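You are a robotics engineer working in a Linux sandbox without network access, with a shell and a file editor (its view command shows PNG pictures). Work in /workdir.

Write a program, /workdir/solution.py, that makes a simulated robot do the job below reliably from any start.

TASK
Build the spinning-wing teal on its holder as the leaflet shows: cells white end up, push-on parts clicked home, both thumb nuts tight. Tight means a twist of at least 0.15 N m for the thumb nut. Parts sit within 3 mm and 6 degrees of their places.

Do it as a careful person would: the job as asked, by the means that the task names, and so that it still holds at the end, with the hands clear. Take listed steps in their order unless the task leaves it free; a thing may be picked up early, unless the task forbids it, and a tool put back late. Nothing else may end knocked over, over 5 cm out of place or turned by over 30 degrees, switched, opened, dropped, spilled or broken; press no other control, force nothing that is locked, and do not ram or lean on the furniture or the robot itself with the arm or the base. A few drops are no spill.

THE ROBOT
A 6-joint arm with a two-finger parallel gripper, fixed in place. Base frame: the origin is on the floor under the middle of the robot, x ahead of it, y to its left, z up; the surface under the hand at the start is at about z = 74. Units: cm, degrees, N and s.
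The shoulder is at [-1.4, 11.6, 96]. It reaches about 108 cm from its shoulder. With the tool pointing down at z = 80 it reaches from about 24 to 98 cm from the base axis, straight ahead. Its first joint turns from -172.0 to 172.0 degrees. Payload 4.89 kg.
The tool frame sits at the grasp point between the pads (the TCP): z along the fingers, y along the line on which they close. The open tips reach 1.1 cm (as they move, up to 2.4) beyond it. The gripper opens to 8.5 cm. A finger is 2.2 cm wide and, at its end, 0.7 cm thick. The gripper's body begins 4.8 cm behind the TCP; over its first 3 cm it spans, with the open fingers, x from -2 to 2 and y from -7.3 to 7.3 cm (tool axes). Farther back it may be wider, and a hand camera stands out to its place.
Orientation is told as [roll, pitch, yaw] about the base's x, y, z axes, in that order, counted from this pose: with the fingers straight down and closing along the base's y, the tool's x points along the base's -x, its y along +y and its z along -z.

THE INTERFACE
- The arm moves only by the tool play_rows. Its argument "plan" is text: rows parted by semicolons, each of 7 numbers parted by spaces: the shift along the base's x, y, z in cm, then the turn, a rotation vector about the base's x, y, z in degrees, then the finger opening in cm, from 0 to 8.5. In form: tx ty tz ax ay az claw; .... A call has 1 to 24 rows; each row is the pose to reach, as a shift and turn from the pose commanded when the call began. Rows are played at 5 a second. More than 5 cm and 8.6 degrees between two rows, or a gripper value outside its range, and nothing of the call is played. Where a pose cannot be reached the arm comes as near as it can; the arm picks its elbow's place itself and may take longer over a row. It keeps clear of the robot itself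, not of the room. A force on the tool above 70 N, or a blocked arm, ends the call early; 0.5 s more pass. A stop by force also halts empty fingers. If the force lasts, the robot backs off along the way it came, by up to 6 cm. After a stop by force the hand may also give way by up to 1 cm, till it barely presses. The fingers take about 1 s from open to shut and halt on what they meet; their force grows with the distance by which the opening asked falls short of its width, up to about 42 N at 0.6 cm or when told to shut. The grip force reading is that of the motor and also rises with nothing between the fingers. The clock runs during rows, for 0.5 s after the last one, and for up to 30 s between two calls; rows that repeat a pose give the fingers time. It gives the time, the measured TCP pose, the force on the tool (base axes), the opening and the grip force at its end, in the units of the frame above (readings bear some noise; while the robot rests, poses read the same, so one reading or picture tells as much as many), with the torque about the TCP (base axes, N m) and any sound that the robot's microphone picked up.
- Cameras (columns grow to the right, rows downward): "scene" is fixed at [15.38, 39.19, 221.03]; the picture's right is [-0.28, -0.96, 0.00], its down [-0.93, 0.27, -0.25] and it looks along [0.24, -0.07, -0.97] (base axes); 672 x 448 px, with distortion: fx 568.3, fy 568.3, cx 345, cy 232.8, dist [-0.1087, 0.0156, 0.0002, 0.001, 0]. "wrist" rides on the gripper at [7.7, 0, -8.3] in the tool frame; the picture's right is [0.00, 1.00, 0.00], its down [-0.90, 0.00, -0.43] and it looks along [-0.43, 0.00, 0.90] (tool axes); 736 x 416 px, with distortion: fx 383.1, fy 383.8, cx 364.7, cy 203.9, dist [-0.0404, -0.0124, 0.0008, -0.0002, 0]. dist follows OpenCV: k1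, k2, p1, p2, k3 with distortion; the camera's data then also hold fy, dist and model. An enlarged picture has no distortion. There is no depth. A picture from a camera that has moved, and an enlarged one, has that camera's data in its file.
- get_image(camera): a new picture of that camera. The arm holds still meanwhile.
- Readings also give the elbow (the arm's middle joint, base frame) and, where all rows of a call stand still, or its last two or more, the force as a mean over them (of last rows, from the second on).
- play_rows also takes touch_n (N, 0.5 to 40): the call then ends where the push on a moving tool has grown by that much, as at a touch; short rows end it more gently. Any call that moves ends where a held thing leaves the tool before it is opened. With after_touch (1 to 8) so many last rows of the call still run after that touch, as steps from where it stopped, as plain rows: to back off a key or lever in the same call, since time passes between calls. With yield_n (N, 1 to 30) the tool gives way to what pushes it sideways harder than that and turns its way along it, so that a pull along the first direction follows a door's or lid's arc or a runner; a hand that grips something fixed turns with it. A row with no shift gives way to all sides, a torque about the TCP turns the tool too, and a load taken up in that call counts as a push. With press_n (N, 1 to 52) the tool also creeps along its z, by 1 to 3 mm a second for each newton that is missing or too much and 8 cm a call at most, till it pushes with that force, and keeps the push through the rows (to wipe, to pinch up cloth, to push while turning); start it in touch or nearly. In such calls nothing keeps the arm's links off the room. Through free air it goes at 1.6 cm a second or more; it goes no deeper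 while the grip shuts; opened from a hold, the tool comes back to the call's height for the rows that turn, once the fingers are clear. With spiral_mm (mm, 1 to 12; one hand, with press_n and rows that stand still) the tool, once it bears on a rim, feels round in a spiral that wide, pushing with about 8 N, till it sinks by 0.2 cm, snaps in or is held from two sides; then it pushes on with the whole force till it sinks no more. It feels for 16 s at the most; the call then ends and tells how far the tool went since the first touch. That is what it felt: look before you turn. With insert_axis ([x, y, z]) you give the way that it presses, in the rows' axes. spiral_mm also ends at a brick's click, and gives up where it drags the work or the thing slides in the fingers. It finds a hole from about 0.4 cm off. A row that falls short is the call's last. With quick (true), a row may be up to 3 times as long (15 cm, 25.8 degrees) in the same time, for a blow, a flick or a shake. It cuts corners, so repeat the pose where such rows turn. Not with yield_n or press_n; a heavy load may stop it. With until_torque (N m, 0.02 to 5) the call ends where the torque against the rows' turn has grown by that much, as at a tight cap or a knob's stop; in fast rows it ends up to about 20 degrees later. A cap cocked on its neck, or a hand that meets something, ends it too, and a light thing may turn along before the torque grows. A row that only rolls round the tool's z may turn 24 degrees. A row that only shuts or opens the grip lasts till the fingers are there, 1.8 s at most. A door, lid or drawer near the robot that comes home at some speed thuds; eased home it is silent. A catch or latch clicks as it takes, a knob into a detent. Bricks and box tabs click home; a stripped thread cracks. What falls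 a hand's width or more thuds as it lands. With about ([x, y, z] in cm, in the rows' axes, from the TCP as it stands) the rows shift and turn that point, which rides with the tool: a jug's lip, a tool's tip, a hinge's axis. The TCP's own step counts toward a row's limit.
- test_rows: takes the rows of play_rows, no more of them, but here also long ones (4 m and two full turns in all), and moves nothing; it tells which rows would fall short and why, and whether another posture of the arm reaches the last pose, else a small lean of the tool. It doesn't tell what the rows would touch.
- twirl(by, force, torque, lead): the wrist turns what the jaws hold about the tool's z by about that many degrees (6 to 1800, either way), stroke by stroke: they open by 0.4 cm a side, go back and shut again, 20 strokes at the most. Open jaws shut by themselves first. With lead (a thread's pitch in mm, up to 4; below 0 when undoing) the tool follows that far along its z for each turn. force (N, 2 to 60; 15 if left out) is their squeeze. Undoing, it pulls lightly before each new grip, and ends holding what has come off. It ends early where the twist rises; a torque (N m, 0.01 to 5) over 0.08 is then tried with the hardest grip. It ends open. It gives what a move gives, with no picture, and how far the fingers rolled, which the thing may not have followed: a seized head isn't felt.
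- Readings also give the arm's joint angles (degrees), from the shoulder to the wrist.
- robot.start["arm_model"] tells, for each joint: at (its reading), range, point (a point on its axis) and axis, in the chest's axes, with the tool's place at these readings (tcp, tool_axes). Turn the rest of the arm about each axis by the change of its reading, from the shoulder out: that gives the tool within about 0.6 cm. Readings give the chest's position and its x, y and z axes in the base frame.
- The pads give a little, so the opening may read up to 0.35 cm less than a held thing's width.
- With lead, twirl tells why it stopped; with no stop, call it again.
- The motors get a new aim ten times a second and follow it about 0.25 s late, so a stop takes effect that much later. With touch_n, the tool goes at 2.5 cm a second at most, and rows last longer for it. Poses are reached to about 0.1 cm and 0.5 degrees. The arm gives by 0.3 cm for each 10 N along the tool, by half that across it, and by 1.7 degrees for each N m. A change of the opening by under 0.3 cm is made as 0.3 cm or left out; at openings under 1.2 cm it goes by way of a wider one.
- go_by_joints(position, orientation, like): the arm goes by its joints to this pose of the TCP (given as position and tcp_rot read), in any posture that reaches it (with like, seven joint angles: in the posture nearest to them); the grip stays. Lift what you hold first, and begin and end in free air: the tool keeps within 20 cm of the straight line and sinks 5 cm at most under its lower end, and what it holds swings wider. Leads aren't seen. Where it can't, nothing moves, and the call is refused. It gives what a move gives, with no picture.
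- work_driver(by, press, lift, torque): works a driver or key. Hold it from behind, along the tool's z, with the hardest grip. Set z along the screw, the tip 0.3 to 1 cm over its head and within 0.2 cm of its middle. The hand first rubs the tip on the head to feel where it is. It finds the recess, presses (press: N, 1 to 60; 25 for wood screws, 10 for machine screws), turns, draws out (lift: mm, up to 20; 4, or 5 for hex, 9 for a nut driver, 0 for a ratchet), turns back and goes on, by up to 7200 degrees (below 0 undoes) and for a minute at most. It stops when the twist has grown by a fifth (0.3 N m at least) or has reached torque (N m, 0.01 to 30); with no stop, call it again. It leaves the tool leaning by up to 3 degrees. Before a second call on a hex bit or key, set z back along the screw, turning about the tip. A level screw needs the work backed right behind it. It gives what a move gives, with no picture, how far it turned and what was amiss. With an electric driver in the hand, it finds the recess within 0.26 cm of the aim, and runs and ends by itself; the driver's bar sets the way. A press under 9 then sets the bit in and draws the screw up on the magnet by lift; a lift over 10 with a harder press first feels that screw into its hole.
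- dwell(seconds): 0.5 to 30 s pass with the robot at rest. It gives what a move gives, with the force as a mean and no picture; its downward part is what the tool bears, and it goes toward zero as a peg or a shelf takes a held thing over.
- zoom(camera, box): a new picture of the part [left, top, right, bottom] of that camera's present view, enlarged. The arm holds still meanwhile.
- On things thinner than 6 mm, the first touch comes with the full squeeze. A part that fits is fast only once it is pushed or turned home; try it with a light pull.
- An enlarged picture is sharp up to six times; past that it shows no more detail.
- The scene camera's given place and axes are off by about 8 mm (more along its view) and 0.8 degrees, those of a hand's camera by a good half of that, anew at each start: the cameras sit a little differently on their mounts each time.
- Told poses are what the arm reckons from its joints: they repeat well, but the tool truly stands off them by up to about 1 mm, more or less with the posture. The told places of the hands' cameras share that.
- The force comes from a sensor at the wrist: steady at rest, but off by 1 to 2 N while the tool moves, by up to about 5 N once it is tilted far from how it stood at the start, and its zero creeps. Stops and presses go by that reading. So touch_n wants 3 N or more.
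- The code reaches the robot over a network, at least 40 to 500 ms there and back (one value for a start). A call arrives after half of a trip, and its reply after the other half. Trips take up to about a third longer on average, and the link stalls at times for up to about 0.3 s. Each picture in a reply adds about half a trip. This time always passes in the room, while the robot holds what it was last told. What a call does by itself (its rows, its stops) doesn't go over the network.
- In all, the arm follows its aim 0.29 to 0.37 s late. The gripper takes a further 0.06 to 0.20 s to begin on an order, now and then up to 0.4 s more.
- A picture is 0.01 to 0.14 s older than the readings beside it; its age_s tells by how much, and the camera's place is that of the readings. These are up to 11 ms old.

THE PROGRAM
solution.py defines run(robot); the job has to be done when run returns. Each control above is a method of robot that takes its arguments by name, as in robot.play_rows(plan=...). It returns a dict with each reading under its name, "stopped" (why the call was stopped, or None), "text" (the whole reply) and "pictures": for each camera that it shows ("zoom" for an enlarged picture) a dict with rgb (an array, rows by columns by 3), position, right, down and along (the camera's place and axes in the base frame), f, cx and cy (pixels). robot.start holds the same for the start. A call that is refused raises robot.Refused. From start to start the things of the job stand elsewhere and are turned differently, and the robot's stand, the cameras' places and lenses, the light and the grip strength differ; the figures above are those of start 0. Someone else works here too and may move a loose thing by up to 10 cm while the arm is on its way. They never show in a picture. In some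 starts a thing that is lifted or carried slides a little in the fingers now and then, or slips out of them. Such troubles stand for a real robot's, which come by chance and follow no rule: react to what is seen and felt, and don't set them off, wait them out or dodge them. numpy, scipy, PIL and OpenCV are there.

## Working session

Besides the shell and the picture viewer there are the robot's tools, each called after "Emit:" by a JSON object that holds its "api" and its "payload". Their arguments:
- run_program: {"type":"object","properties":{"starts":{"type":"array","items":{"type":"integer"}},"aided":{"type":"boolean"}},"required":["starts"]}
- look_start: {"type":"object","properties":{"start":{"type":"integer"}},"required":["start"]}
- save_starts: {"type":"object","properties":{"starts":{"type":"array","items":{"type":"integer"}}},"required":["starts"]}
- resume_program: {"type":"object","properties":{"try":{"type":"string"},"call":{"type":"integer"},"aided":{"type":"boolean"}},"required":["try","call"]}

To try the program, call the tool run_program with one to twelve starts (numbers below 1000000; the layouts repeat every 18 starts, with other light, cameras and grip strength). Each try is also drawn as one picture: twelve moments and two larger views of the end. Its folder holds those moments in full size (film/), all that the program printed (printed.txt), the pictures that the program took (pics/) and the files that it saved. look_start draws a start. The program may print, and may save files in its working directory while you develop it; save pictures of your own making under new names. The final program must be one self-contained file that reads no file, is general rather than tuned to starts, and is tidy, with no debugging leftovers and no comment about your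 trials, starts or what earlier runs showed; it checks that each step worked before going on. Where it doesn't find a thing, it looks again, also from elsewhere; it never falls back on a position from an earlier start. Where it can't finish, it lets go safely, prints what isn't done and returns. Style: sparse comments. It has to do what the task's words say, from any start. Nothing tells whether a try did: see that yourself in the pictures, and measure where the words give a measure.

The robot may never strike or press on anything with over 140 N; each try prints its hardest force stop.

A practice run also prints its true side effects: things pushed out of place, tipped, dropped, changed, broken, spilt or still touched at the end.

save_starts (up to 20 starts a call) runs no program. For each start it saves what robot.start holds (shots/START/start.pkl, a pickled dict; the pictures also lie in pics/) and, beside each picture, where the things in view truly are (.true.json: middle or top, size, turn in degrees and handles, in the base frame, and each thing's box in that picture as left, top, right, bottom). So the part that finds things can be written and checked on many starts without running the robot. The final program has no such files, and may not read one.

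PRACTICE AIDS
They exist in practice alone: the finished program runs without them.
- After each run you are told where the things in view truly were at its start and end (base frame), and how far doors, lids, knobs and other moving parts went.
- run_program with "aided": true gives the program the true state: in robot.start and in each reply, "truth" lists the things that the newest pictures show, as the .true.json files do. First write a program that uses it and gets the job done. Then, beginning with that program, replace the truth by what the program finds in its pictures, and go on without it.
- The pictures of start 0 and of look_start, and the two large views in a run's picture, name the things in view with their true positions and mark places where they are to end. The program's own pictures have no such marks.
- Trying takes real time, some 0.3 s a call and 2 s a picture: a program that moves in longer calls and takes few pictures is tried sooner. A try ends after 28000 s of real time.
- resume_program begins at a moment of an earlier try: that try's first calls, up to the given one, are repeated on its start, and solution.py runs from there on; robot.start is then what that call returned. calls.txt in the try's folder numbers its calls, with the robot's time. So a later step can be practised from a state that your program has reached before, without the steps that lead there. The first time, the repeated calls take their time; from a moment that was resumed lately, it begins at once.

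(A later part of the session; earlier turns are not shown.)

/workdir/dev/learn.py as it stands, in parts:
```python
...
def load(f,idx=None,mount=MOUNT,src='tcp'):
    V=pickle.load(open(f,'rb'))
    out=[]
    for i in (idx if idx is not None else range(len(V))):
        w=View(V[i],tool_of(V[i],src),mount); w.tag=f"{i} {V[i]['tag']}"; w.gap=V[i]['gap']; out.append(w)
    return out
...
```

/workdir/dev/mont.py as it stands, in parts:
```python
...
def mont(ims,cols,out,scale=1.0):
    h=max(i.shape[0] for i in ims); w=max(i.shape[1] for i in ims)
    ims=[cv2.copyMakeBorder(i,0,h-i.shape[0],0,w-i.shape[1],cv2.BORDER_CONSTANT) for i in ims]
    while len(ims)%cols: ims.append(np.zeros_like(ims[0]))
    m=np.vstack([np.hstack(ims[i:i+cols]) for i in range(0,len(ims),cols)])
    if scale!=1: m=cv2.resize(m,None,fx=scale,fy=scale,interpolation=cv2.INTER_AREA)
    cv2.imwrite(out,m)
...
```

```bash
cd /workdir && ls -la . dev && cat dev/geo.py
```

```text
.:
total 36
drwxr-xr-x  7 agent agent 4096 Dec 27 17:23 .
drwxr-xr-x 22 root  root  4096 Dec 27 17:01 ..
drwxr-xr-x  3 agent agent 4096 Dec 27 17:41 dev
drwxr-xr-x  2 agent agent 4096 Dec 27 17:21 pics
drwxr-xr-x  9 agent agent 4096 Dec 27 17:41 runs
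drwxr-xr-x 20 agent agent 4096 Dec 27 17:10 shots
-rw-r--r--  1 agent agent  529 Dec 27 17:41 solution.py
drwxr-xr-x  3 agent agent 4096 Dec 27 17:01 start0

dev:
total 156
drwxr-xr-x 3 agent agent 4096 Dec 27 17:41 .
drwxr-xr-x 7 agent agent 4096 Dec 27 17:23 ..
drwxr-xr-x 2 agent agent 4096 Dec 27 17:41 __pycache__
-rw-r--r-- 1 agent agent 7729 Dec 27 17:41 arm.py
-rw-r--r-- 1 agent agent 1664 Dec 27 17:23 ba.py
-rw-r--r-- 1 agent agent 1177 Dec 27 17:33 back.pkl
-rw-r--r-- 1 agent agent 1314 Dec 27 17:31 belly.pkl
-rw-r--r-- 1 agent agent  395 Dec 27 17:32 bridge.pkl
-rw-r--r-- 1 agent agent  275 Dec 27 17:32 cell.pkl
-rw-r--r-- 1 agent agent  158 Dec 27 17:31 common0.py
-rw-r--r-- 1 agent agent 1124 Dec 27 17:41 devlog.py
-rw-r--r-- 1 agent agent  827 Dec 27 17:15 e1.py
-rw-r--r-- 1 agent agent 1924 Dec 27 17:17 e2.py
-rw-r--r-- 1 agent agent 1292 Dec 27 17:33 e3.py
-rw-r--r-- 1 agent agent  529 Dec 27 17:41 e4.py
-rw-r--r-- 1 agent agent 2342 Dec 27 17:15 explib.py
-rw-r--r-- 1 agent agent 8230 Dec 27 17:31 geo.py
-rw-r--r-- 1 agent agent  737 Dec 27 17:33 head.pkl
-rw-r--r-- 1 agent agent  892 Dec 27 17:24 holder.pkl
-rw-r--r-- 1 agent agent 2455 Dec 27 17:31 l_belly.py
-rw-r--r-- 1 agent agent 1078 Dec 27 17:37 l_fing.py
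-rw-r--r-- 1 agent agent 1402 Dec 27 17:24 l_holder.py
-rw-r--r-- 1 agent agent 1347 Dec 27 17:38 l_joint.py
-rw-r--r-- 1 agent agent 3484 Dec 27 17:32 l_small.py
-rw-r--r-- 1 agent agent 4066 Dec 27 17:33 l_small2.py
-rw-r--r-- 1 agent agent 4748 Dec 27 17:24 learn.py
-rw-r--r-- 1 agent agent  932 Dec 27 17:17 mont.py
-rw-r--r-- 1 agent agent  633 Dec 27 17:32 motor.pkl
-rw-r--r-- 1 agent agent  254 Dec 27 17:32 nut.pkl
-rw-r--r-- 1 agent agent 6784 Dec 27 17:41 parts.py
-rw-r--r-- 1 agent agent  269 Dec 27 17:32 recv.pkl
-rw-r--r-- 1 agent agent  580 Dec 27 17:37 t1.py
-rw-r--r-- 1 agent agent  391 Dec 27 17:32 tail.pkl
-rw-r--r-- 1 agent agent  716 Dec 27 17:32 wing.pkl
import numpy as np
import cv2
from scipy.interpolate import CubicSpline
from scipy.spatial import ConvexHull
from scipy.spatial.transform import Rotation

UP = np.array([0.0, 0.0, 1.0])


def unit(v):
    v = np.asarray(v, float)
    return v / np.maximum(np.linalg.norm(v, axis=-1, keepdims=True), 1e-12)


def shift(x=0.0, y=0.0, z=0.0):
    T = np.eye(4)
    T[:3, 3] = x, y, z
    return T


def turn(axis, deg):
    T = np.eye(4)
    axis = np.eye(3)['xyz'.index(axis)] if isinstance(axis, str) else unit(axis)
    T[:3, :3] = Rotation.from_rotvec(axis * deg, degrees=True).as_matrix()
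    return T


def twist(v):
    T = shift(*v[:3])
    T[:3, :3] = Rotation.from_rotvec(v[3:]).as_matrix()
    return T


def inv(T):
    return np.linalg.inv(T)


def apply(T, P):
    return np.asarray(P, float) @ T[:3, :3].T + T[:3, 3]


def rotvec(T):
    return Rotation.from_matrix(T[:3, :3]).as_rotvec(degrees=True)


def heading(v):
    return np.degrees(np.arctan2(v[1], v[0]))


def wrap(deg):
    return (deg + 180.0) % 360.0 - 180.0


def ring(x, y, z, r, n=20):
    a = 2 * np.pi * np.arange(n) / n
    return np.column_stack([x + r * np.cos(a), y + r * np.sin(a), np.full(n, float(z))])


def rect(x0, x1, y0, y1, z):
    return np.array([(x0, y0, z), (x1, y0, z), (x1, y1, z), (x0, y1, z)], float)


def mirrored(half, z):
    """A closed outline from its half on the +y side."""
    pts = list(half) + [(x, -y) for x, y in reversed(half) if y != 0]
    return np.array([(x, y, z) for x, y in pts], float)


def box(x0, x1, y0, y1, z0, z1, c=0.0):
    if c == 0:
        return np.vstack([rect(x0, x1, y0, y1, z0), rect(x0, x1, y0, y1, z1)])
    return np.vstack([box(x0, x1, y0 + c, y1 - c, z0 + c, z1 - c), box(x0 + c, x1 - c, y0, y1, z0 + c, z1 - c),
                      box(x0 + c, x1 - c, y0 + c, y1 - c, z0, z1)])


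def lathe(x, y, *profile):
    """A round solid from (z, radius) pairs."""
    return np.vstack([ring(x, y, z, r) for z, r in profile])


class Shape:
    """The edges of a part, and the convex solids that can hide them."""

    def __init__(self):
        self.vertices, self.edges, self.solids = np.zeros((0, 3)), [], []
        self.samples = {}

    def solid(self, pts, edges=True, crease=35.0, floor=-np.inf):
        hull = ConvexHull(pts)
        planes = hull.equations
        self.solids.append(np.unique(planes.round(6), axis=0))
        base, self.vertices = len(self.vertices), np.vstack([self.vertices, pts])
        for f, others in enumerate(hull.neighbors if edges else []):
            for k, g in enumerate(others):
                bend = planes[f, :3] @ planes[g, :3]
                i, j = np.delete(hull.simplices[f], k)
                if f < g and bend < 0.9999 and max(pts[i, 2], pts[j, 2]) > floor:
                    self.edges.append((base + i, base + j, *planes[f, :3], *planes[g, :3],
                                       bend > np.cos(np.radians(crease))))
        return self

    def line(self, pts, normal=UP, closed=True):
        base, self.vertices = len(self.vertices), np.vstack([self.vertices, pts])
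        for i in range(len(pts) - (not closed)):
            self.edges.append((base + i, base + (i + 1) % len(pts), *normal, *normal, False))
        return self

    def sampled(self, step):
        if step not in self.samples:
            E = np.array(self.edges, float)
            ends = E[:, :2].astype(int)
            length = np.linalg.norm(self.vertices[ends[:, 1]] - self.vertices[ends[:, 0]], axis=1)
            count = np.maximum(1, np.round(length / step)).astype(int)
            e = np.repeat(np.arange(len(E)), count)
            t = np.concatenate([(np.arange(n) + 0.5) / n for n in count])
            self.samples[step] = (ends[e], t[:, None], E[e, 2:5], E[e, 5:8], E[e, 8] > 0,
                                  np.minimum(1.0, length / count / step)[e])
        return self.samples[step]

    def hides(self, eye, P, margin=-0.02):
        hidden = np.zeros(len(P), bool)
        for planes in self.solids:
            a = P @ planes[:, :3].T + planes[:, 3] - margin
            b = planes[:, :3] @ eye + planes[:, 3] - margin
            with np.errstate(divide='ignore', invalid='ignore'):
                s = a / (a - b)
            enter = np.where((a > 0) & (b <= 0), s, 0).max(1)
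            leave = np.where((a <= 0) & (b > 0), s, 1).min(1)
            hidden |= (enter < leave) & ~((a > 0) & (b > 0)).any(1)
        return hidden

    def visible(self, eye, step):
        """Points, directions and weights of the edges that show from eye, with their sample numbers."""
        ends, t, n1, n2, smooth, weight = self.sampled(step)
        a, b = self.vertices[ends[:, 0]], self.vertices[ends[:, 1]]
        P = a + t * (b - a)
        sight = unit(eye - P)
        f1, f2 = (sight * n1).sum(1), (sight * n2).sum(1)
        k = np.flatnonzero(np.where(smooth, f1 * f2 < 0, np.maximum(f1, f2) > 0.1))
        k = k[~self.hides(eye, P[k])]
        return P[k], unit(b - a)[k], weight[k], k


class View:
    """A picture without distortion, with the pose of the tool that carried the camera."""

    def __init__(self, pic, tool, mount, blockers=()):
        self.rgb, self.f, self.centre = pic['rgb'], pic['f'], np.array([pic['cx'], pic['cy']])
        self.tool, self.mount, self.blockers = tool, mount, list(blockers)
        self.size = np.array(self.rgb.shape[1::-1])
        self.tone = cv2.GaussianBlur(np.sqrt(self.rgb.astype(np.float32) / 255 + 0.02), (0, 0), 0.9)

    @property
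    def camera(self):
        return self.tool @ self.mount

    def project(self, P):
        Q = apply(inv(self.camera), P)
        return self.f * Q[..., :2] / np.maximum(Q[..., 2:], 0.5) + self.centre

    def on_plane(self, uv, z):
        uv = np.asarray(uv, float)
        C = self.camera
        ray = np.concatenate([(uv - self.centre) / self.f, np.ones(uv.shape[:-1] + (1,))], -1) @ C[:3, :3].T
        return C[:3, 3] + ray * (z - C[2, 3]) / np.minimum(ray[..., 2:], -1e-3)

    def outline(self, shape, pose, step):
        """The shape's edge points in view: own frame, pixel, normal in the picture, weight, pixels per cm."""
        eye = self.camera[:3, 3]
        P, D, w, k = shape.visible(apply(inv(pose), eye), step)
        W = apply(pose, P)
        uv = self.project(W)
        scale = self.f / np.linalg.norm(W - eye, axis=1)
        d = (self.project(apply(pose, P + 0.01 * D)) - uv) * 100
        ok = ((uv > 5) & (uv < self.size - 6)).all(1) & (np.linalg.norm(d, axis=1) > 0.25 * scale)
        for other, at in self.blockers:
            if other is not shape:
                ok[ok] = ~other.hides(apply(inv(at), eye), apply(inv(at), W[ok]), 0.05)
        return P[ok], uv[ok], unit(d[ok])[:, ::-1] * [1, -1], w[ok], scale[ok], k[ok]

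    def edges_near(self, uv, normal, reach):
        """For each point, the offset along its normal (pixels) and the strength of the likeliest edge."""
        n = int(np.ceil(reach)) + 2
        offs = np.arange(-n, n + 1, dtype=float)
        along = normal[:, ::-1] * [1, -1]
        profile = 0
        for side in (-2, 0, 2):
            xy = ((uv + side * along)[:, None] + offs[:, None] * normal[:, None]).astype(np.float32)
            profile = profile + cv2.remap(self.tone, xy[..., 0], xy[..., 1], cv2.INTER_LINEAR,
                                          borderMode=cv2.BORDER_REPLICATE) / 3
        g = np.linalg.norm(profile[:, 2:] - profile[:, :-2], axis=2)
        mid, offs = g[:, 1:-1], offs[2:-2]
        peak = (mid >= g[:, :-2]) & (mid >= g[:, 2:])
        best = (peak * np.minimum(mid, 0.15) * np.exp(-(offs / reach) ** 2)).argmax(1)
        i = np.arange(len(uv))
        lo, top, hi = g[i, best], g[i, best + 1], g[i, best + 2]
        sub = np.clip(0.5 * (hi - lo) / np.maximum(2 * top - lo - hi, 1e-6), -0.5, 0.5)
        return offs[best] + sub, top * peak[i, best]


def hull_line(radii, z, x0=0.0, stretch=2.4, n=64):
    """A smooth symmetric outline from radii at even angles, nose to tail."""
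    a = np.linspace(0, np.pi, len(radii))
    t = np.linspace(-np.pi, np.pi, n, endpoint=False)
    r = CubicSpline(a, radii, bc_type='clamped')(abs(t))
    return np.column_stack([x0 + stretch * r * np.cos(t), r * np.sin(t), np.full(n, float(z))])
```

```bash
cd /workdir && cat dev/parts.py dev/arm.py
```

```text
from geo import *

HULL = (5.53, 5.76, 6.09, 5.93, 5.516, 5.5, 5.678, 5.79, 5.715)


def holder_shape():
    s = Shape().solid(box(-7.5, 7.5, -4, 4, 0, 0.35), floor=0.2).solid(box(-4.46, 5.38, -2.11, 2.11, 3.42, 4))
    s.solid(box(0.8, 3.2, -1.2, 1.2, 0.4, 3.4), edges=False)
    for x, y, z in rect(-6.495, 6.495, -3, 3, 0.55):
        s.line(ring(x, y, z, 0.41))
    s.solid(np.vstack([box(1.2, 2.8, -0.8, 0.8, 4, 4.67), rect(1.372, 2.628, -0.628, 0.628, 4.96)]), crease=25, floor=4.1)
    return s.line(ring(-3, 0, 4.9, 0.255))


def belly_shape():
    s, rim = Shape(), hull_line(HULL, 3.98)
    for a, b in ((2, 16), (18, 47), (49, 63)):
        s.line(rim[a:b], closed=False)
    for g in (1, -1):
        for line in ([(5.38, 0), (5.38, 1.79), (3.59, 3.585), (2.24, 3.585), (2.24, 5.4)],
                     [(-8.59, 0), (-8.59, 1.79), (-6.8, 3.585), (0.55, 3.585), (0.55, 5.4)],
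                     [(-9.02, 0), (-9.02, 1.36), (-13.1, 1.36)]):
            s.line(np.array([(x, g * y, 3.98) for x, y in line]), closed=False)
        for wall in ([(-9, 1.3), (-6.8, 3.6), (0.5, 3.6), (0.5, 5.5), (-9, 4.3)],
                     [(2.25, 3.6), (3.6, 3.6), (7, 0.2), (7, 5.2), (2.25, 5.5)],
                     [(-9, 1.4), (-9, 4.3), (-13.2, 1.4)]):
            s.solid(np.array([(x, g * y, z) for x, y in wall for z in (0.5, 3.98)]), edges=False)
        s.solid(lathe(-5.9, g * 2.5, (1.4, 0.3), (5.3, 0.3), (5.6, 0.155)), crease=50, floor=2)
    s.solid(box(5.4, 12.5, -3.5, 3.5, 0.5, 3.98), edges=False).solid(box(-9, -8.6, -2, 2, 0.5, 3.98), edges=False)
    for x, foot, top in ((6.6, 4, 8.87), (-10, 3.05, 7.69)):
        s.solid(lathe(x, 0, (foot, 0.27), (top - 0.15, 0.27), (top, 0.195)), crease=30, floor=foot + 0.1)
    for x0, x1, y, z in ((-0.23, 4.57, 1.49, 2.25), (-2.77, -1.39, 1.53, 2.2)):
        s.line(rect(x0, x1, -y, y, z)).line(rect(x0 - 0.26, x1 + 0.26, -y - 0.26, y + 0.26, z))
    for x in (-4.8, -7):
        s.line(ring(x, 0, 2.98, 0.886)).line(ring(x, 0, 2.98, 1.1))
    return s


def back_shape():
    rim = hull_line(HULL, 0)[:31:-1]
    height = CubicSpline([-13.7, -12, -9, -5, 0, 5, 9, 12, 13.3], [0.8, 2.83, 4.18, 4.81, 4.96, 4.77, 4.05, 2.69, 1.02])

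    def arc(x, top):
        h = float(height(x))
        a = np.linspace(0, np.arcsin(min(1, top / h) ** 1.2), 9)
        y, z = np.interp(x, rim[:, 0], rim[:, 1]) * np.cos(a) ** (1 / 1.2), h * np.sin(a) ** (1 / 1.2)
        return np.column_stack([np.full(18, x), np.r_[y, -y[::-1]], np.r_[z, z[::-1]]])

    s = Shape()
    for xs, top in (((-13.5, -13, -12.3, -11.3, -10, -8.5), 2.4), ((-8.5, -7, -5, -2.5, 0, 2.5, 5), 9),
                    ((5, 6.8, 8.5), 3.59), ((8.5, 10, 11.3, 12.3, 12.9), 1.78)):
        s.solid(np.vstack([arc(x, top) for x in xs]), crease=40)
    for x in (5.98, 6.8):
        band = arc(x, 3.59)
        s.line(band[:9], unit((0, 1, 0.6)), closed=False).line(band[9:], unit((0, -1, 0.6)), closed=False)
    s.line(ring(6.6, 0, 3.59, 0.35)).line(ring(-10, 0, 2.4, 0.35))
    s.solid(np.vstack([box(9.9, 10.88, -0.49, 0.49, 1.8, 3.02), rect(9.98, 10.8, -0.41, 0.41, 3.14)]), crease=25, floor=1.9)
    ends, middle = [(3.16, 0.84), (-5.11, 0.76)], [(2.4, 1.11), (-3.14, 1.11)]
    return s.solid(np.vstack([mirrored(ends + middle, 4.3), mirrored(ends, 4.62), mirrored(middle, 6.2)]),
                   crease=25, floor=4.4)


def motor_shape():
    s = Shape().solid(box(-1.49, 3.1, -1.39, 1.39, 0, 1.3)).solid(box(-1.4, 1.4, -1.4, 1.4, 1.3, 4.4, 0.2))
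    s.solid(lathe(2.25, 0, (1.3, 0.81), (3.86, 0.81), (3.98, 0.7)), floor=1.4)
    for g in (1, -1):
        axle = shift(0, 0, 2.61) @ turn('x', -90 * g)
        s.solid(apply(axle, lathe(0, 0, (1.4, 0.395), (4.31, 0.395))))
        s.solid(apply(axle, lathe(0, 0, (4.31, 0.686), (6.19, 0.686))))
        s.line(apply(axle, ring(0, 0, 6.19, 0.294)), (0, g, 0))
    return s


def receiver_shape():
    return Shape().solid(box(-0.6, 0.6, -1.4, 1.4, 0, 4.6, 0.08))


def cell_shape():
    s = Shape().solid(lathe(0, 0, (0, 0.81), (2.42, 0.81))).solid(lathe(0, 0, (2.42, 0.828), (3.28, 0.828)))
    return s.solid(lathe(0, 0, (3.28, 0.3), (3.43, 0.3)), floor=3.3)


def bridge_shape():
    half = [(1.8, 1.2), (0.7, 3.095), (-0.7, 3.095), (-1.8, 1.2)]
    s = Shape().solid(np.vstack([mirrored(half, 0), mirrored(half, 1.11)]), crease=20)
    for y in (2.5, -2.5):
        s.line(ring(0, y, 1.11, 0.336)).line(ring(0, y, 0, 0.336), -UP)
    return s


def tail_shape():
    half = [(0.9, 1.305), (-4.42, 1.305), (-5.41, 0.87), (-5.8, 0.3)]
    s = Shape().solid(np.vstack([mirrored(half, 0), mirrored(half, 0.9)]))
    return s.line(ring(0, 0, 0.9, 0.348)).line(ring(0, 0, 0, 0.348), -UP)


def nut_shape():
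    s = Shape().solid(lathe(0, 0, (0.41, 1.21), (1.51, 1.21))).solid(lathe(0, 0, (0, 0.7), (0.41, 0.7)))
    return s.line(ring(0, 0, 1.51, 0.33)).line(ring(0, 0, 0, 0.33), -UP)


def head_shape():
    ball = lathe(0, 0, *[(np.sin(a), np.cos(a)) for a in np.radians(np.linspace(-82, 82, 14))])[:, [0, 2, 1]]
    s = Shape().solid(ball * [2.597, 1.75, 1.872] + [0.873, 0, 3.408])
    s.solid(np.vstack([ring(0, 0, 0, 1.595, 24), ring(0.352, 0, 3, 1.451, 24)]))
    s.solid(np.array([(x, g * y, z) for x, y, top in ((2.8, 0.656, 3.677), (6.03, 0.526, 2.648))
                      for g in (1, -1) for z in (2.33, top)]))
    for g in (1, -1):
        s.line(apply(shift(1.767, g * 1.55, 3.96) @ turn('x', 90), ring(0, 0, 0, 0.275, 10)), (0, g, 0))
    return s.line(rect(-0.55, 0.55, -0.55, 0.55, 0), -UP)


def wing_shape():
    s = Shape().solid(box(-3.8, 0, -0.7, 0.7, -0.7, 0.7, 0.15))
    s.solid(apply(turn('y', 90), lathe(0, 0, (0, 0.255), (1.2, 0.255), (1.5, 0.12))))
    half = [(-2.62, 1.19), (-5.5, 3.4), (-11, 3.8), (-15.5, 2.39), (-17.17, 0)]
    s.solid(np.vstack([mirrored(half, 0.16), mirrored(half, -0.16)]))
    return s.line(rect(-10.51, -6, -1.41, 1.41, 0.17))


def tip_reach(gap):
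    """How far the finger tips stand beyond the TCP at this opening."""
    return np.sqrt(5.715 ** 2 - (gap / 2 - 0.6) ** 2) - 3.295


def hand_shape(gap):
    s, tip, inner = Shape(), tip_reach(gap) + 0.04, gap / 2 + 0.012
    side = [(1.095, tip - 3.74)] + [(0.61 + 0.485 * np.cos(a), tip - 0.485 + 0.485 * np.sin(a))
                                    for a in np.linspace(0, np.pi / 2, 5)]
    for g in (1, -1):
        s.solid(np.array([(m * x, g * (inner + t), z) for x, z in side for m in (1, -1) for t in (0, 0.66)]))
        s.solid(box(-0.7, 0.7, g * (inner + 0.6), g * (inner + 1.55), tip - 4, tip - 0.7), edges=False)
        s.solid(np.vstack([rect(-1.4, 1.4, g * inner, g * (inner + 2), tip - 3.7),
                           rect(-1.4, 1.4, g * (inner + 2), g * (inner + 3.6), tip - 4.6),
                           rect(-2, 2, g * 0.6, g * 7.3, -7.5)]), edges=False)
    return s
from parts import *

DOWN = turn('y', 180)
MOUNT = shift(7.7, 0, -8.3) @ turn('y', -25.5) @ turn('z', 90)
WRIST_LIMIT = 171.0


class Trouble(Exception):
    """A step did not work out."""


def between(A, B, t):
    T = twist(np.r_[0, 0, 0, np.radians(rotvec(B @ inv(A))) * t]) @ A
    T[:3, 3] = A[:3, 3] + t * (B[:3, 3] - A[:3, 3])
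    return T


def apart(A, B):
    return np.linalg.norm(A[:3, 3] - B[:3, 3]), np.linalg.norm(rotvec(B @ inv(A)))


def raised(T, dz):
    return shift(0, 0, dz) @ T


class Arm:
    def __init__(self, robot):
        self.robot, start = robot, robot.start
        model = start['arm_model']
        point, axis = np.array(model['point']), np.array(model['axis'])
        self.base = point[0] @ np.array(start['chest axes']) + start['chest position']
        flat = point - np.outer(point @ axis[1], axis[1])
        self.stretch = np.linalg.norm(flat[3] - flat[1]) + np.linalg.norm(flat[4] - flat[3])
        self.offset = (point[6] - point[0]) @ axis[1]
        self.elbow_link = abs((point[6] - point[5]) @ axis[5])
        self.length = (np.array(model['tcp']) - point[5]) @ axis[6]
        self.mount, self.biases, self.clicks = MOUNT.copy(), [], 0
        self.read(start)
        self.aim, self.claw = self.pose.copy(), min(8.5, self.gap)
        self.lens = start['pictures']['wrist']

    def read(self, reply):
        self.reply = reply
        self.pose = shift(*reply['position'])
        self.pose[:3, :3] = Rotation.from_euler('xyz', reply['tcp_rot'], degrees=True).as_matrix() @ DOWN[:3, :3]
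        self.gap, self.force = reply['finger_gap'], np.array(reply['contact_force'])
        self.torque = np.array(reply['ft_torque'])
        return reply

    def wrist(self, p, z):
        """For the tool at p, pointing along z: the wrist's centre and the axis of the arm's plane."""
        centre = p - self.length * z
        x, y = centre[:2] - self.base[:2]
        a = np.arctan2(y, x) - np.arcsin(min(1.0, self.offset / np.hypot(x, y)))
        return centre, np.array([-np.sin(a), np.cos(a), 0])

    def posture(self, T):
        """The span from shoulder to wrist, the last joint's angle and the forearm's end."""
        z, y = T[:3, 2], T[:3, 1]
        centre, normal = self.wrist(T[:3, 3], z)
        end = centre + self.elbow_link * unit(np.cross(normal, z)) - self.offset * normal
        roll = np.degrees(np.arctan2(np.cross(normal, y) @ z, normal @ y))
        return np.linalg.norm(end - self.base), roll, end

    def reaches(self, T):
        span, roll, end = self.posture(T)
        outward = (end - self.base)[:2] @ (T[:2, 3] - self.base[:2]) > 0
        return outward and 15.0 < span < self.stretch - 0.8 and abs(roll) < WRIST_LIMIT

    def rolled(self, p, z, roll):
        normal = self.wrist(p, z)[1]
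        y = turn(z, roll)[:3, :3] @ unit(normal - (normal @ z) * z)
        T = shift(*p)
        T[:3, :3] = np.column_stack([np.cross(y, z), y, z])
        return T

    def drawn_in(self, T):
        """T, moved towards the base until it is well within reach."""
        for _ in range(40):
            extra = self.posture(T)[0] - (self.stretch - 0.8)
            if extra <= 0:
                break
            T = shift(*-max(extra, 0.1) * unit(T[:2, 3] - self.base[:2])) @ T
        return T

    def play(self, poses, claws=None, **options):
        """Plays the poses as rows; True if they all ran."""
        claws = [self.claw] * len(poses) if claws is None else claws
        while poses:
            n = min(24, len(poses))
            turns = [rotvec(T @ inv(self.aim)) for T in poses[:n]]
            n = next((i for i, v in enumerate(turns) if np.linalg.norm(v) > 170), n)
            rows = [(*(T[:3, 3] - self.aim[:3, 3]), *v, c) for T, v, c in zip(poses[:n], turns, claws)]
            self.read(self.robot.play_rows(plan=';'.join(' '.join(f'{x:.4f}' for x in r) for r in rows), **options))
            self.claw = claws[n - 1]
            if self.reply['stopped'] or {'press_n', 'yield_n'} & set(options):
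                self.aim = self.pose.copy()
                return not self.reply['stopped']
            self.aim, poses, claws = poses[n - 1].copy(), poses[n:], claws[n:]
            if apart(self.aim, self.pose)[0] > 2.0:
                self.aim = self.pose.copy()
                return False
        return True

    def steps(self, A, B, step, angle=7.0):
        d, a = apart(A, B)
        n = max(1, int(np.ceil(max(d / step, a / angle))))
        return [between(A, B, (i + 1) / n) for i in range(n)]

    def line(self, T, step=2.0, rest=1, **options):
        return self.play(self.steps(self.aim, T, step) + [T] * rest, **options)

    def settle(self, T, tolerance=0.015):
        """Goes to T and takes out what the motors leave of the error."""
        self.line(T, 1.0)
        for _ in range(3):
            d, a = apart(self.pose, T)
            if d < tolerance and a < 0.12 or d > 0.5:
                break
            self.line(T @ inv(self.pose) @ self.aim, 1.0)

    def route(self, T, height):
        """Up, round the base with the last joint kept in its range, and down to T."""
        A, B = (self.drawn_in(raised(E, max(0.0, height - E[2, 3]))) for E in (self.aim, T))
        ra, rb = A[:3, 3] - self.base, B[:3, 3] - self.base
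        a, b = (np.array([np.hypot(*r[:2]), heading(r), r[2], self.posture(E)[1], *E[:3, 2]]) for r, E in ((ra, A), (rb, B)))
        n = int(max(apart(A, B)[0] / 3, abs(b[3] - a[3]) / 6, apart(A, B)[1] / 6)) + 1
        path = [self.aim, A]
        for v in np.linspace(a, b, n + 1)[1:]:
            p = self.base + apply(turn('z', v[1]), [v[0], 0, v[2]])
            path.append(self.drawn_in(self.rolled(p, unit(v[4:]), v[3])))
        return path + [T]

    def travel(self, T, height, claw=None):
        if claw is not None:
            self.claw = claw
        path = self.route(T, height)
        poses = [E for A, B in zip(path, path[1:]) if max(apart(A, B)) > 1e-3 for E in self.steps(A, B, 4.0, 8.3)]
        if not self.play(poses + [T, T]):
            raise Trouble('the arm was stopped on its way: ' + str(self.reply['stopped']))

    def jaws(self, claw):
        self.play([self.aim] * 3, [float(np.clip(claw, 0, 8.5))] * 3)

    def look(self, points=None, most=4.0):
        """A picture from the hand's camera, enlarged round these points."""
        size = np.array(self.lens['rgb'].shape[1::-1], float)
        low, high = np.zeros(2), size
        if points is not None:
            Q = apply(inv(self.pose @ self.mount), points)
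            uv = self.lens['f'] * Q[:, :2] / np.maximum(Q[:, 2:], 1.0) + [self.lens['cx'], self.lens['cy']]
            uv = np.clip(uv, 0, size)
            span = size * np.clip(((np.ptp(uv, axis=0) + 24) / size).max(), 1 / most, 1)
            low = np.clip((uv.min(0) + uv.max(0) - span) / 2, 0, size - span)
            high = low + span
        pic = self.robot.zoom(camera='wrist', box=[int(round(x)) for x in (*low, *high)])['pictures']['zoom']
        told = shift(*pic['position'])
        told[:3, :3] = Rotation.from_matrix(np.column_stack([pic['right'], pic['down'], pic['along']])).as_matrix()
        tool = told @ inv(MOUNT)
        if len(self.biases) < 10:
            self.biases.append(tool[:3, 3] - self.pose[:3, 3])
        tool[:3, 3] -= np.median(self.biases, axis=0)
        return View(pic, tool, self.mount, [(hand_shape(self.gap), tool)])

    def facing(self, target, distance, yaw, lean):
        """The tool pose that puts the camera this far from target, its view leaning from the vertical."""
        T = turn('z', yaw) @ turn('y', 25.5 - lean) @ DOWN
        camera = T @ MOUNT
        T[:3, 3] = np.asarray(target) - distance * camera[:3, 2] - camera[:3, 3]
        return T
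```

```bash
cd /workdir && cat dev/e4.py dev/devlog.py dev/mont.py dev/learn.py dev/common0.py; ls runs shots/0 shots/0/*
```

```text
import sys; sys.path.insert(0,'/workdir/dev')
from arm import *
from devlog import logged
def go(robot):
    a=Arm(robot); out=[]
    S=[(42,-14),(68,-12),(68,20),(42,20),(42,58),(66,54)]
    if a.pose[1,3]>20: S=S[::-1]
    for x,y in S:
        T=a.drawn_in(a.facing((x,y,74),46,0,8 if x<50 else 20))
        a.travel(T,106,8.5)
        v=a.look(); out.append(dict(rgb=v.rgb,f=v.f,cx=v.centre[0],cy=v.centre[1],tool=v.tool,gap=a.gap))
    pickle.dump(out,open('survey.pkl','wb'))
import pickle
def run(robot): logged(go,robot)
import pickle, time, traceback
class Logged:
    def __init__(s, robot):
        s._r=robot; s.Refused=robot.Refused; s.start=robot.start; s._log=[('start',{},robot.start)]; s._f=open('log.txt','w')
    def __getattr__(s,name):
        def f(**k):
            r=getattr(s._r,name)(**k); s._log.append((name,k,r))
            a={x:(y if x!='plan' else '%d rows last %s'%(y.count(';')+1,y.split(';')[-1])) for x,y in k.items()}
            extra={x:y for x,y in r.items() if x not in ('text','pictures','truth','elbow','chest position','chest axes',"joints allow a turn about the tool's z of",'joint angles') and 'times;' not in x and y is not None}
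            print(len(s._log)-1,name,a,'->',' '.join(f'{x[:8]}={y}' for x,y in extra.items()),file=s._f,flush=True)
            return r
        return f
    def save(s):
        pickle.dump(s._log,open('log.pkl','wb'))
def logged(run,robot):
    L=Logged(robot)
    import builtins; p=builtins.print
    def pr(*a,**k):
        p(*a,**k)
        if 'file' not in k: p('#',*a,file=L._f,flush=True)
    builtins.print=pr
    try: run(L)
    finally: L.save(); builtins.print=p
import sys,pickle,cv2,numpy as np
def mont(ims,cols,out,scale=1.0):
    h=max(i.shape[0] for i in ims); w=max(i.shape[1] for i in ims)
    ims=[cv2.copyMakeBorder(i,0,h-i.shape[0],0,w-i.shape[1],cv2.BORDER_CONSTANT) for i in ims]
    while len(ims)%cols: ims.append(np.zeros_like(ims[0]))
    m=np.vstack([np.hstack(ims[i:i+cols]) for i in range(0,len(ims),cols)])
    if scale!=1: m=cv2.resize(m,None,fx=scale,fy=scale,interpolation=cv2.INTER_AREA)
    cv2.imwrite(out,m)
def bright(im,g=0.7): return (255*(im/255.)**g).astype(np.uint8)
if __name__=='__main__':
    V=pickle.load(open(sys.argv[1],'rb')); idx=eval(sys.argv[2]); cols=int(sys.argv[3]) if len(sys.argv)>3 else 2
    sc=float(sys.argv[4]) if len(sys.argv)>4 else 1
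    ims=[]
    for i in idx:
        im=bright(V[i]['rgb'][:,:,::-1]).copy(); cv2.putText(im,f"{i} {V[i]['tag']}",(4,16),0,0.55,(0,255,255),1); ims.append(im)
    mont(ims,cols,'/workdir/pics/m.png',sc)
import sys; sys.path.insert(0,'/workdir/dev')
import pickle
from geo import *
from mont import mont,bright
from scipy.optimize import least_squares
MOUNT=shift(7.7,0,-8.3)@turn('y',-25.5)@turn('z',90)
def tool_of(v,src='tcp'):
    C=np.eye(4); C[:3,:3]=Rotation.from_matrix(np.array([v['right'],v['down'],v['along']]).T).as_matrix(); C[:3,3]=v['position']
    T=C@inv(MOUNT)
    if src=='tcp': T[:3,3]=v['tcp']
    return T
def load(f,idx=None,mount=MOUNT,src='tcp'):
    V=pickle.load(open(f,'rb'))
    out=[]
    for i in (idx if idx is not None else range(len(V))):
        w=View(V[i],tool_of(V[i],src),mount); w.tag=f"{i} {V[i]['tag']}"; w.gap=V[i]['gap']; out.append(w)
    return out
def overlay(v,items,step=0.08,up=1):
    im=bright(v.rgb[:,:,::-1]).copy()
    if up>1: im=cv2.resize(im,None,fx=up,fy=up,interpolation=cv2.INTER_CUBIC)
    for sh,T in items:
        P,uv,n,w,s,k=v.outline(sh,T,step)
        for p in uv:
            q=np.round((p+0.5)*up-0.5).astype(int); im[q[1],q[0]]=(255,0,255)
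    cv2.putText(im,getattr(v,'tag',''),(4,16),0,0.55,(0,255,255),1)
    return im
def ortho(v,T,z,ext,res=40,grid=1):
    xs=np.arange(ext[0],ext[1],1/res); ys=np.arange(ext[3],ext[2],-1/res)
    X,Y=np.meshgrid(xs,ys); uv=v.project(apply(T,np.stack([X,Y,X*0+z],-1))).astype(np.float32)
    im=cv2.remap(bright(v.rgb[:,:,::-1]),uv[...,0],uv[...,1],cv2.INTER_CUBIC); o=im.copy()
    for x in np.arange(np.ceil(ext[0]/grid)*grid,ext[1],grid):
        u=int(round((x-ext[0])*res)); cv2.line(o,(u,0),(u,im.shape[0]),(255,255,0),1); cv2.putText(im,'%g'%x,(u+1,10),0,0.35,(0,0,255),1)
    for y in np.arange(np.ceil(ext[2]/grid)*grid,ext[3],grid):
        u=int(round((ext[3]-y)*res)); cv2.line(o,(0,u),(im.shape[1],u),(255,255,0),1); cv2.putText(im,'%g'%y,(1,u-2),0,0.35,(0,0,255),1)
    return cv2.addWeighted(im,0.75,o,0.25,0)
def tri(obs,T=np.eye(4)):
    A=np.zeros((3,3));b=np.zeros(3); Ps=[]
    for v,uv in obs:
        C=v.camera; r=unit(C[:3,:3]@np.r_[(np.array(uv)-v.centre)/v.f,1]); P=np.eye(3)-np.outer(r,r); A+=P; b+=P@C[:3,3]; Ps.append((P,C[:3,3]))
    X=np.linalg.solve(A,b)
    return np.round(apply(inv(T),X),2),round(max(np.linalg.norm(P@(X-c)) for P,c in Ps),2)
class Light(Shape):
    def solid(s,pts,**k): s.vertices=np.vstack([s.vertices,pts]); return s
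def learn(make,par,free,views,posef,mountf=None,reaches=(0.4,0.25,0.15,0.1,0.06,0.05),step=0.15,per_view=0.0,quiet=False):
    """make(par,cls)->shape; posef(par)->T. optimises par[free]; per_view: sigma (cm) of extra view shifts"""
    par=dict(par); nv=len(views); ex=np.zeros((nv,3)); tools=[v.tool.copy() for v in views]
    for reach in reaches:
        sh=make(par,Shape); T=posef(par); M=[]
        for v in views:
            if mountf: v.mount=mountf(par)
            Tv=T if not getattr(v,'in_hand',0) else v.tool@T
            P,uv,n,w,s,k=v.outline(sh,Tv,step)
            if len(P)==0: M.append(None); continue
            d,g=v.edges_near(uv,n,max(2.5,reach*np.median(s)))
            ends,t=sh.sampled(step)[:2]; ok=g>0.02
            M.append((ends[k][ok],t[k][ok],(uv+d[:,None]*n)[ok],n[ok],s[ok],(np.minimum(g/0.08,1)*w)[ok]))
        def res(x,raw=False):
            p=dict(par); p.update(zip(free,x)); Vx=make(p,Light).vertices; T=posef(p); out=[]
            e=x[len(free):].reshape(-1,3) if per_view else ex
            for v,m,t0,ei in zip(views,M,tools,e):
                if m is None: continue
                if mountf: v.mount=mountf(p)
                v.tool=shift(*ei)@t0
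                ends,t,tg,n,s,w=m; P=Vx[ends[:,0]]*(1-t)+Vx[ends[:,1]]*t
                Tv=T if not getattr(v,'in_hand',0) else v.tool@T
                r=((v.project(apply(Tv,P))-tg)*n).sum(1)/s
                c=reach/3
                out.append(r if raw else np.sqrt(w)*np.sign(r)*c*np.sqrt(np.log1p((r/c)**2)))
            if raw: return out
            out.append(0.02*(x[:len(free)]-x0[:len(free)]))
            if per_view: out.append(e.ravel()*0.06/per_view)
            return np.concatenate(out)
        x0=np.array([par[k] for k in free],float)
        if per_view: x0=np.r_[x0,ex.ravel()]
        sol=least_squares(res,x0,max_nfev=8,x_scale='jac'); R=res(sol.x,True)
        par.update(zip(free,sol.x))
        if per_view: ex=sol.x[len(free):].reshape(-1,3)
    if not quiet:
        print({k:round(float(par[k]),3) for k in free}); print('median abs res mm',[round(10*float(np.median(abs(r))),2) for r in R])
        if per_view: print('view shifts mm',np.round(10*ex,1).tolist())
    return par
def planar(p): return shift(p['X'],p['Y'],p['Z'])@turn('z',p['A'])
def full(p): return planar(p)@turn('y',p.get('B',0))@turn('x',p.get('C',0))
def mountf(p): return MOUNT@twist(np.array([p['mx'],p['my'],p['mz'],*np.radians([p['ma'],p['mb'],p['mc']])]))
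from learn import *
MP=dict(mx=-0.50,my=0.035,mz=0.27,ma=0.59,mb=0.06,mc=-0.25)
M0=mountf(MP)
V=load('/workdir/runs/005_start0/views.pkl',mount=M0,src='cam')
shots/0/start.pkl

runs:
002_start1
003_start0
004_start0
005_start0
006_start0
007_start1
007_start17

shots/0:
pics
start.pkl

shots/0/pics:
000_scene.json
000_scene.png
000_scene.true.json
000_wrist.json
000_wrist.png
000_wrist.true.json
```

```bash
cd /workdir && cat > dev/sv.py <<'E'
import sys,pickle,numpy as np
sys.path.insert(0,'/workdir/dev')
from mont import *
V=pickle.load(open(sys.argv[1],'rb'))
mont([v['rgb'][:,:,::-1].copy() for v in V],2,'/workdir/pics/m.png',float(sys.argv[2]) if len(sys.argv)>2 else 1)
E
python3 dev/sv.py runs/007_start1/survey.pkl; cat runs/007_start1/log.txt | cut -c1-260 | head -20; cat shots/1/pics/000_scene.true.json | head -c 1500
```

```text
1 play_rows {'plan': '9 rows last -17.7442 -2.8400 2.1110 0.0000 17.6000 0.0000 8.5000'} -> time_s=2.6 position=[40.46, -14.02, 109.29] tcp_rot=[-0.1, 17.4, 0.1] contact_=[0.9, 0.5, -0.6] mean for=[-0.04, 0.54, -0.06] ft_torqu=[-0.05, 0.11, 0.02] finger_g=8.5 
2 zoom {'camera': 'wrist', 'box': [0, 0, 736, 416]} -> 
3 play_rows {'plan': '9 rows last 18.6903 2.0000 -1.0950 0.0000 -12.0000 0.0000 8.5000'} -> time_s=5.3 position=[59.12, -11.99, 108.23] tcp_rot=[-0.1, 5.5, -0.1] contact_=[0.1, 0.0, -0.5] mean for=[0.84, 0.49, -0.3] ft_torqu=[-0.01, 0.0, 0.0] finger_g=8.5 grip
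4 zoom {'camera': 'wrist', 'box': [0, 0, 736, 416]} -> 
5 play_rows {'plan': '13 rows last 0.0000 32.0000 0.0000 0.0000 -0.0000 0.0000 8.5000'} -> time_s=8.8 position=[59.12, 19.97, 108.25] tcp_rot=[0.0, 5.5, -0.1] contact_=[0.0, 0.1, 0.0] mean for=[0.3, 0.59, 0.08] ft_torqu=[-0.01, -0.01, 0.0] finger_g=8.5 grip_fo
6 zoom {'camera': 'wrist', 'box': [0, 0, 736, 416]} -> 
7 play_rows {'plan': '9 rows last -18.6903 0.0000 1.0950 0.0000 12.0000 0.0000 8.5000'} -> time_s=11.5 position=[40.46, 20.0, 109.32] tcp_rot=[0.1, 17.5, 0.2] contact_=[0.3, 0.8, 0.9] mean for=[-0.09, 0.54, 0.41] ft_torqu=[-0.08, -0.03, 0.03] finger_g=8.5 grip
8 zoom {'camera': 'wrist', 'box': [0, 0, 736, 416]} -> 
9 play_rows {'plan': '15 rows last 0.0000 38.0000 0.0000 0.0000 -0.0000 0.0000 8.5000'} -> time_s=15.4 position=[40.44, 57.97, 109.29] tcp_rot=[0.1, 17.5, 0.2] contact_=[0.5, 0.0, 0.2] mean for=[0.19, 0.94, 0.55] ft_torqu=[0.0, 0.02, 0.0] finger_g=8.5 grip_for
10 zoom {'camera': 'wrist', 'box': [0, 0, 736, 416]} -> 
11 play_rows {'plan': '8 rows last 16.6903 -4.0000 -1.0950 0.0000 -12.0000 0.0000 8.5000'} -> time_s=17.9 position=[57.16, 53.94, 108.24] tcp_rot=[0.0, 5.8, 0.2] contact_=[-0.1, 0.3, 0.6] mean for=[0.49, 0.23, 0.64] ft_torqu=[-0.04, -0.05, 0.01] finger_g=8.5 g
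12 zoom {'camera': 'wrist', 'box': [0, 0, 736, 416]} -> 
{"time_s": 0.0, "things": [{"name": "battery cell", "centre": [61.2, 41.7, 75.6], "size": [1.6, 1.6, 3.2], "yaw": -128.0, "tilt": 0, "foot_top_z": [74.0, 77.2], "box": [278, 218, 287, 228]}, {"name": "battery cell", "centre": [73.1, 76.8, 75.6], "size": [1.6, 1.6, 3.2], "yaw": -125.0, "tilt": 0, "foot_top_z": [74.0, 77.2], "box": [136, 138, 149, 150]}, {"name": "teal tail", "centre": [77.9, 29.9, 74.4], "size": [6.7, 2.6, 0.9], "yaw": -86.0, "tilt": 0, "foot_top_z": [74.0, 74.9], "box": [336, 155, 367, 171]}, {"name": "back shell", "centre": [77.5, 55.0, 77.2], "size": [27.0, 11.0, 6.4], "yaw": -179.0, "tilt": 0, "foot_top_z": [74.0, 80.4], "box": [211, 89, 268, 202]}, {"name": "belly shell", "centre": [47.3, 30.1, 78.5], "size": [26.6, 11.0, 8.9], "yaw": -76.0, "tilt": 0, "foot_top_z": [74.0, 82.9], "box": [258, 268, 388, 324]}, {"name": "wing motor", "centre": [47.4, 7.3, 76.2], "size": [4.6, 8.6, 4.4], "yaw": -129.0, "tilt": 0, "foot_top_z": [74.0, 78.4], "box": [412, 299, 445, 330]}, {"name": "battery bridge", "centre": [72.9, 40.0, 74.5], "size": [3.6, 6.2, 1.1], "yaw": -11.0, "tilt": 0, "foot_top_z": [74.0, 75.1], "box": [287, 165, 316, 185]}, {"name": "remote receiver", "centre": [79.2, 19.0, 74.6], "size": [1.2, 2.8, 4.6], "yaw": 171.0, "tilt": 90, "foot_top_z": [74.0, 75.2], "box": [392, 154, 410, 177]}, {"name": "thumb nut", "centre": [58.0, 60.5, 74.7], "size": [2.4, 2.3, 1.5], "yaw": -54.0, "tilt": 0, "foot_top_z": [74.0, 75.5], "box": [190, 217, 203, 228]}, {"nam
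```

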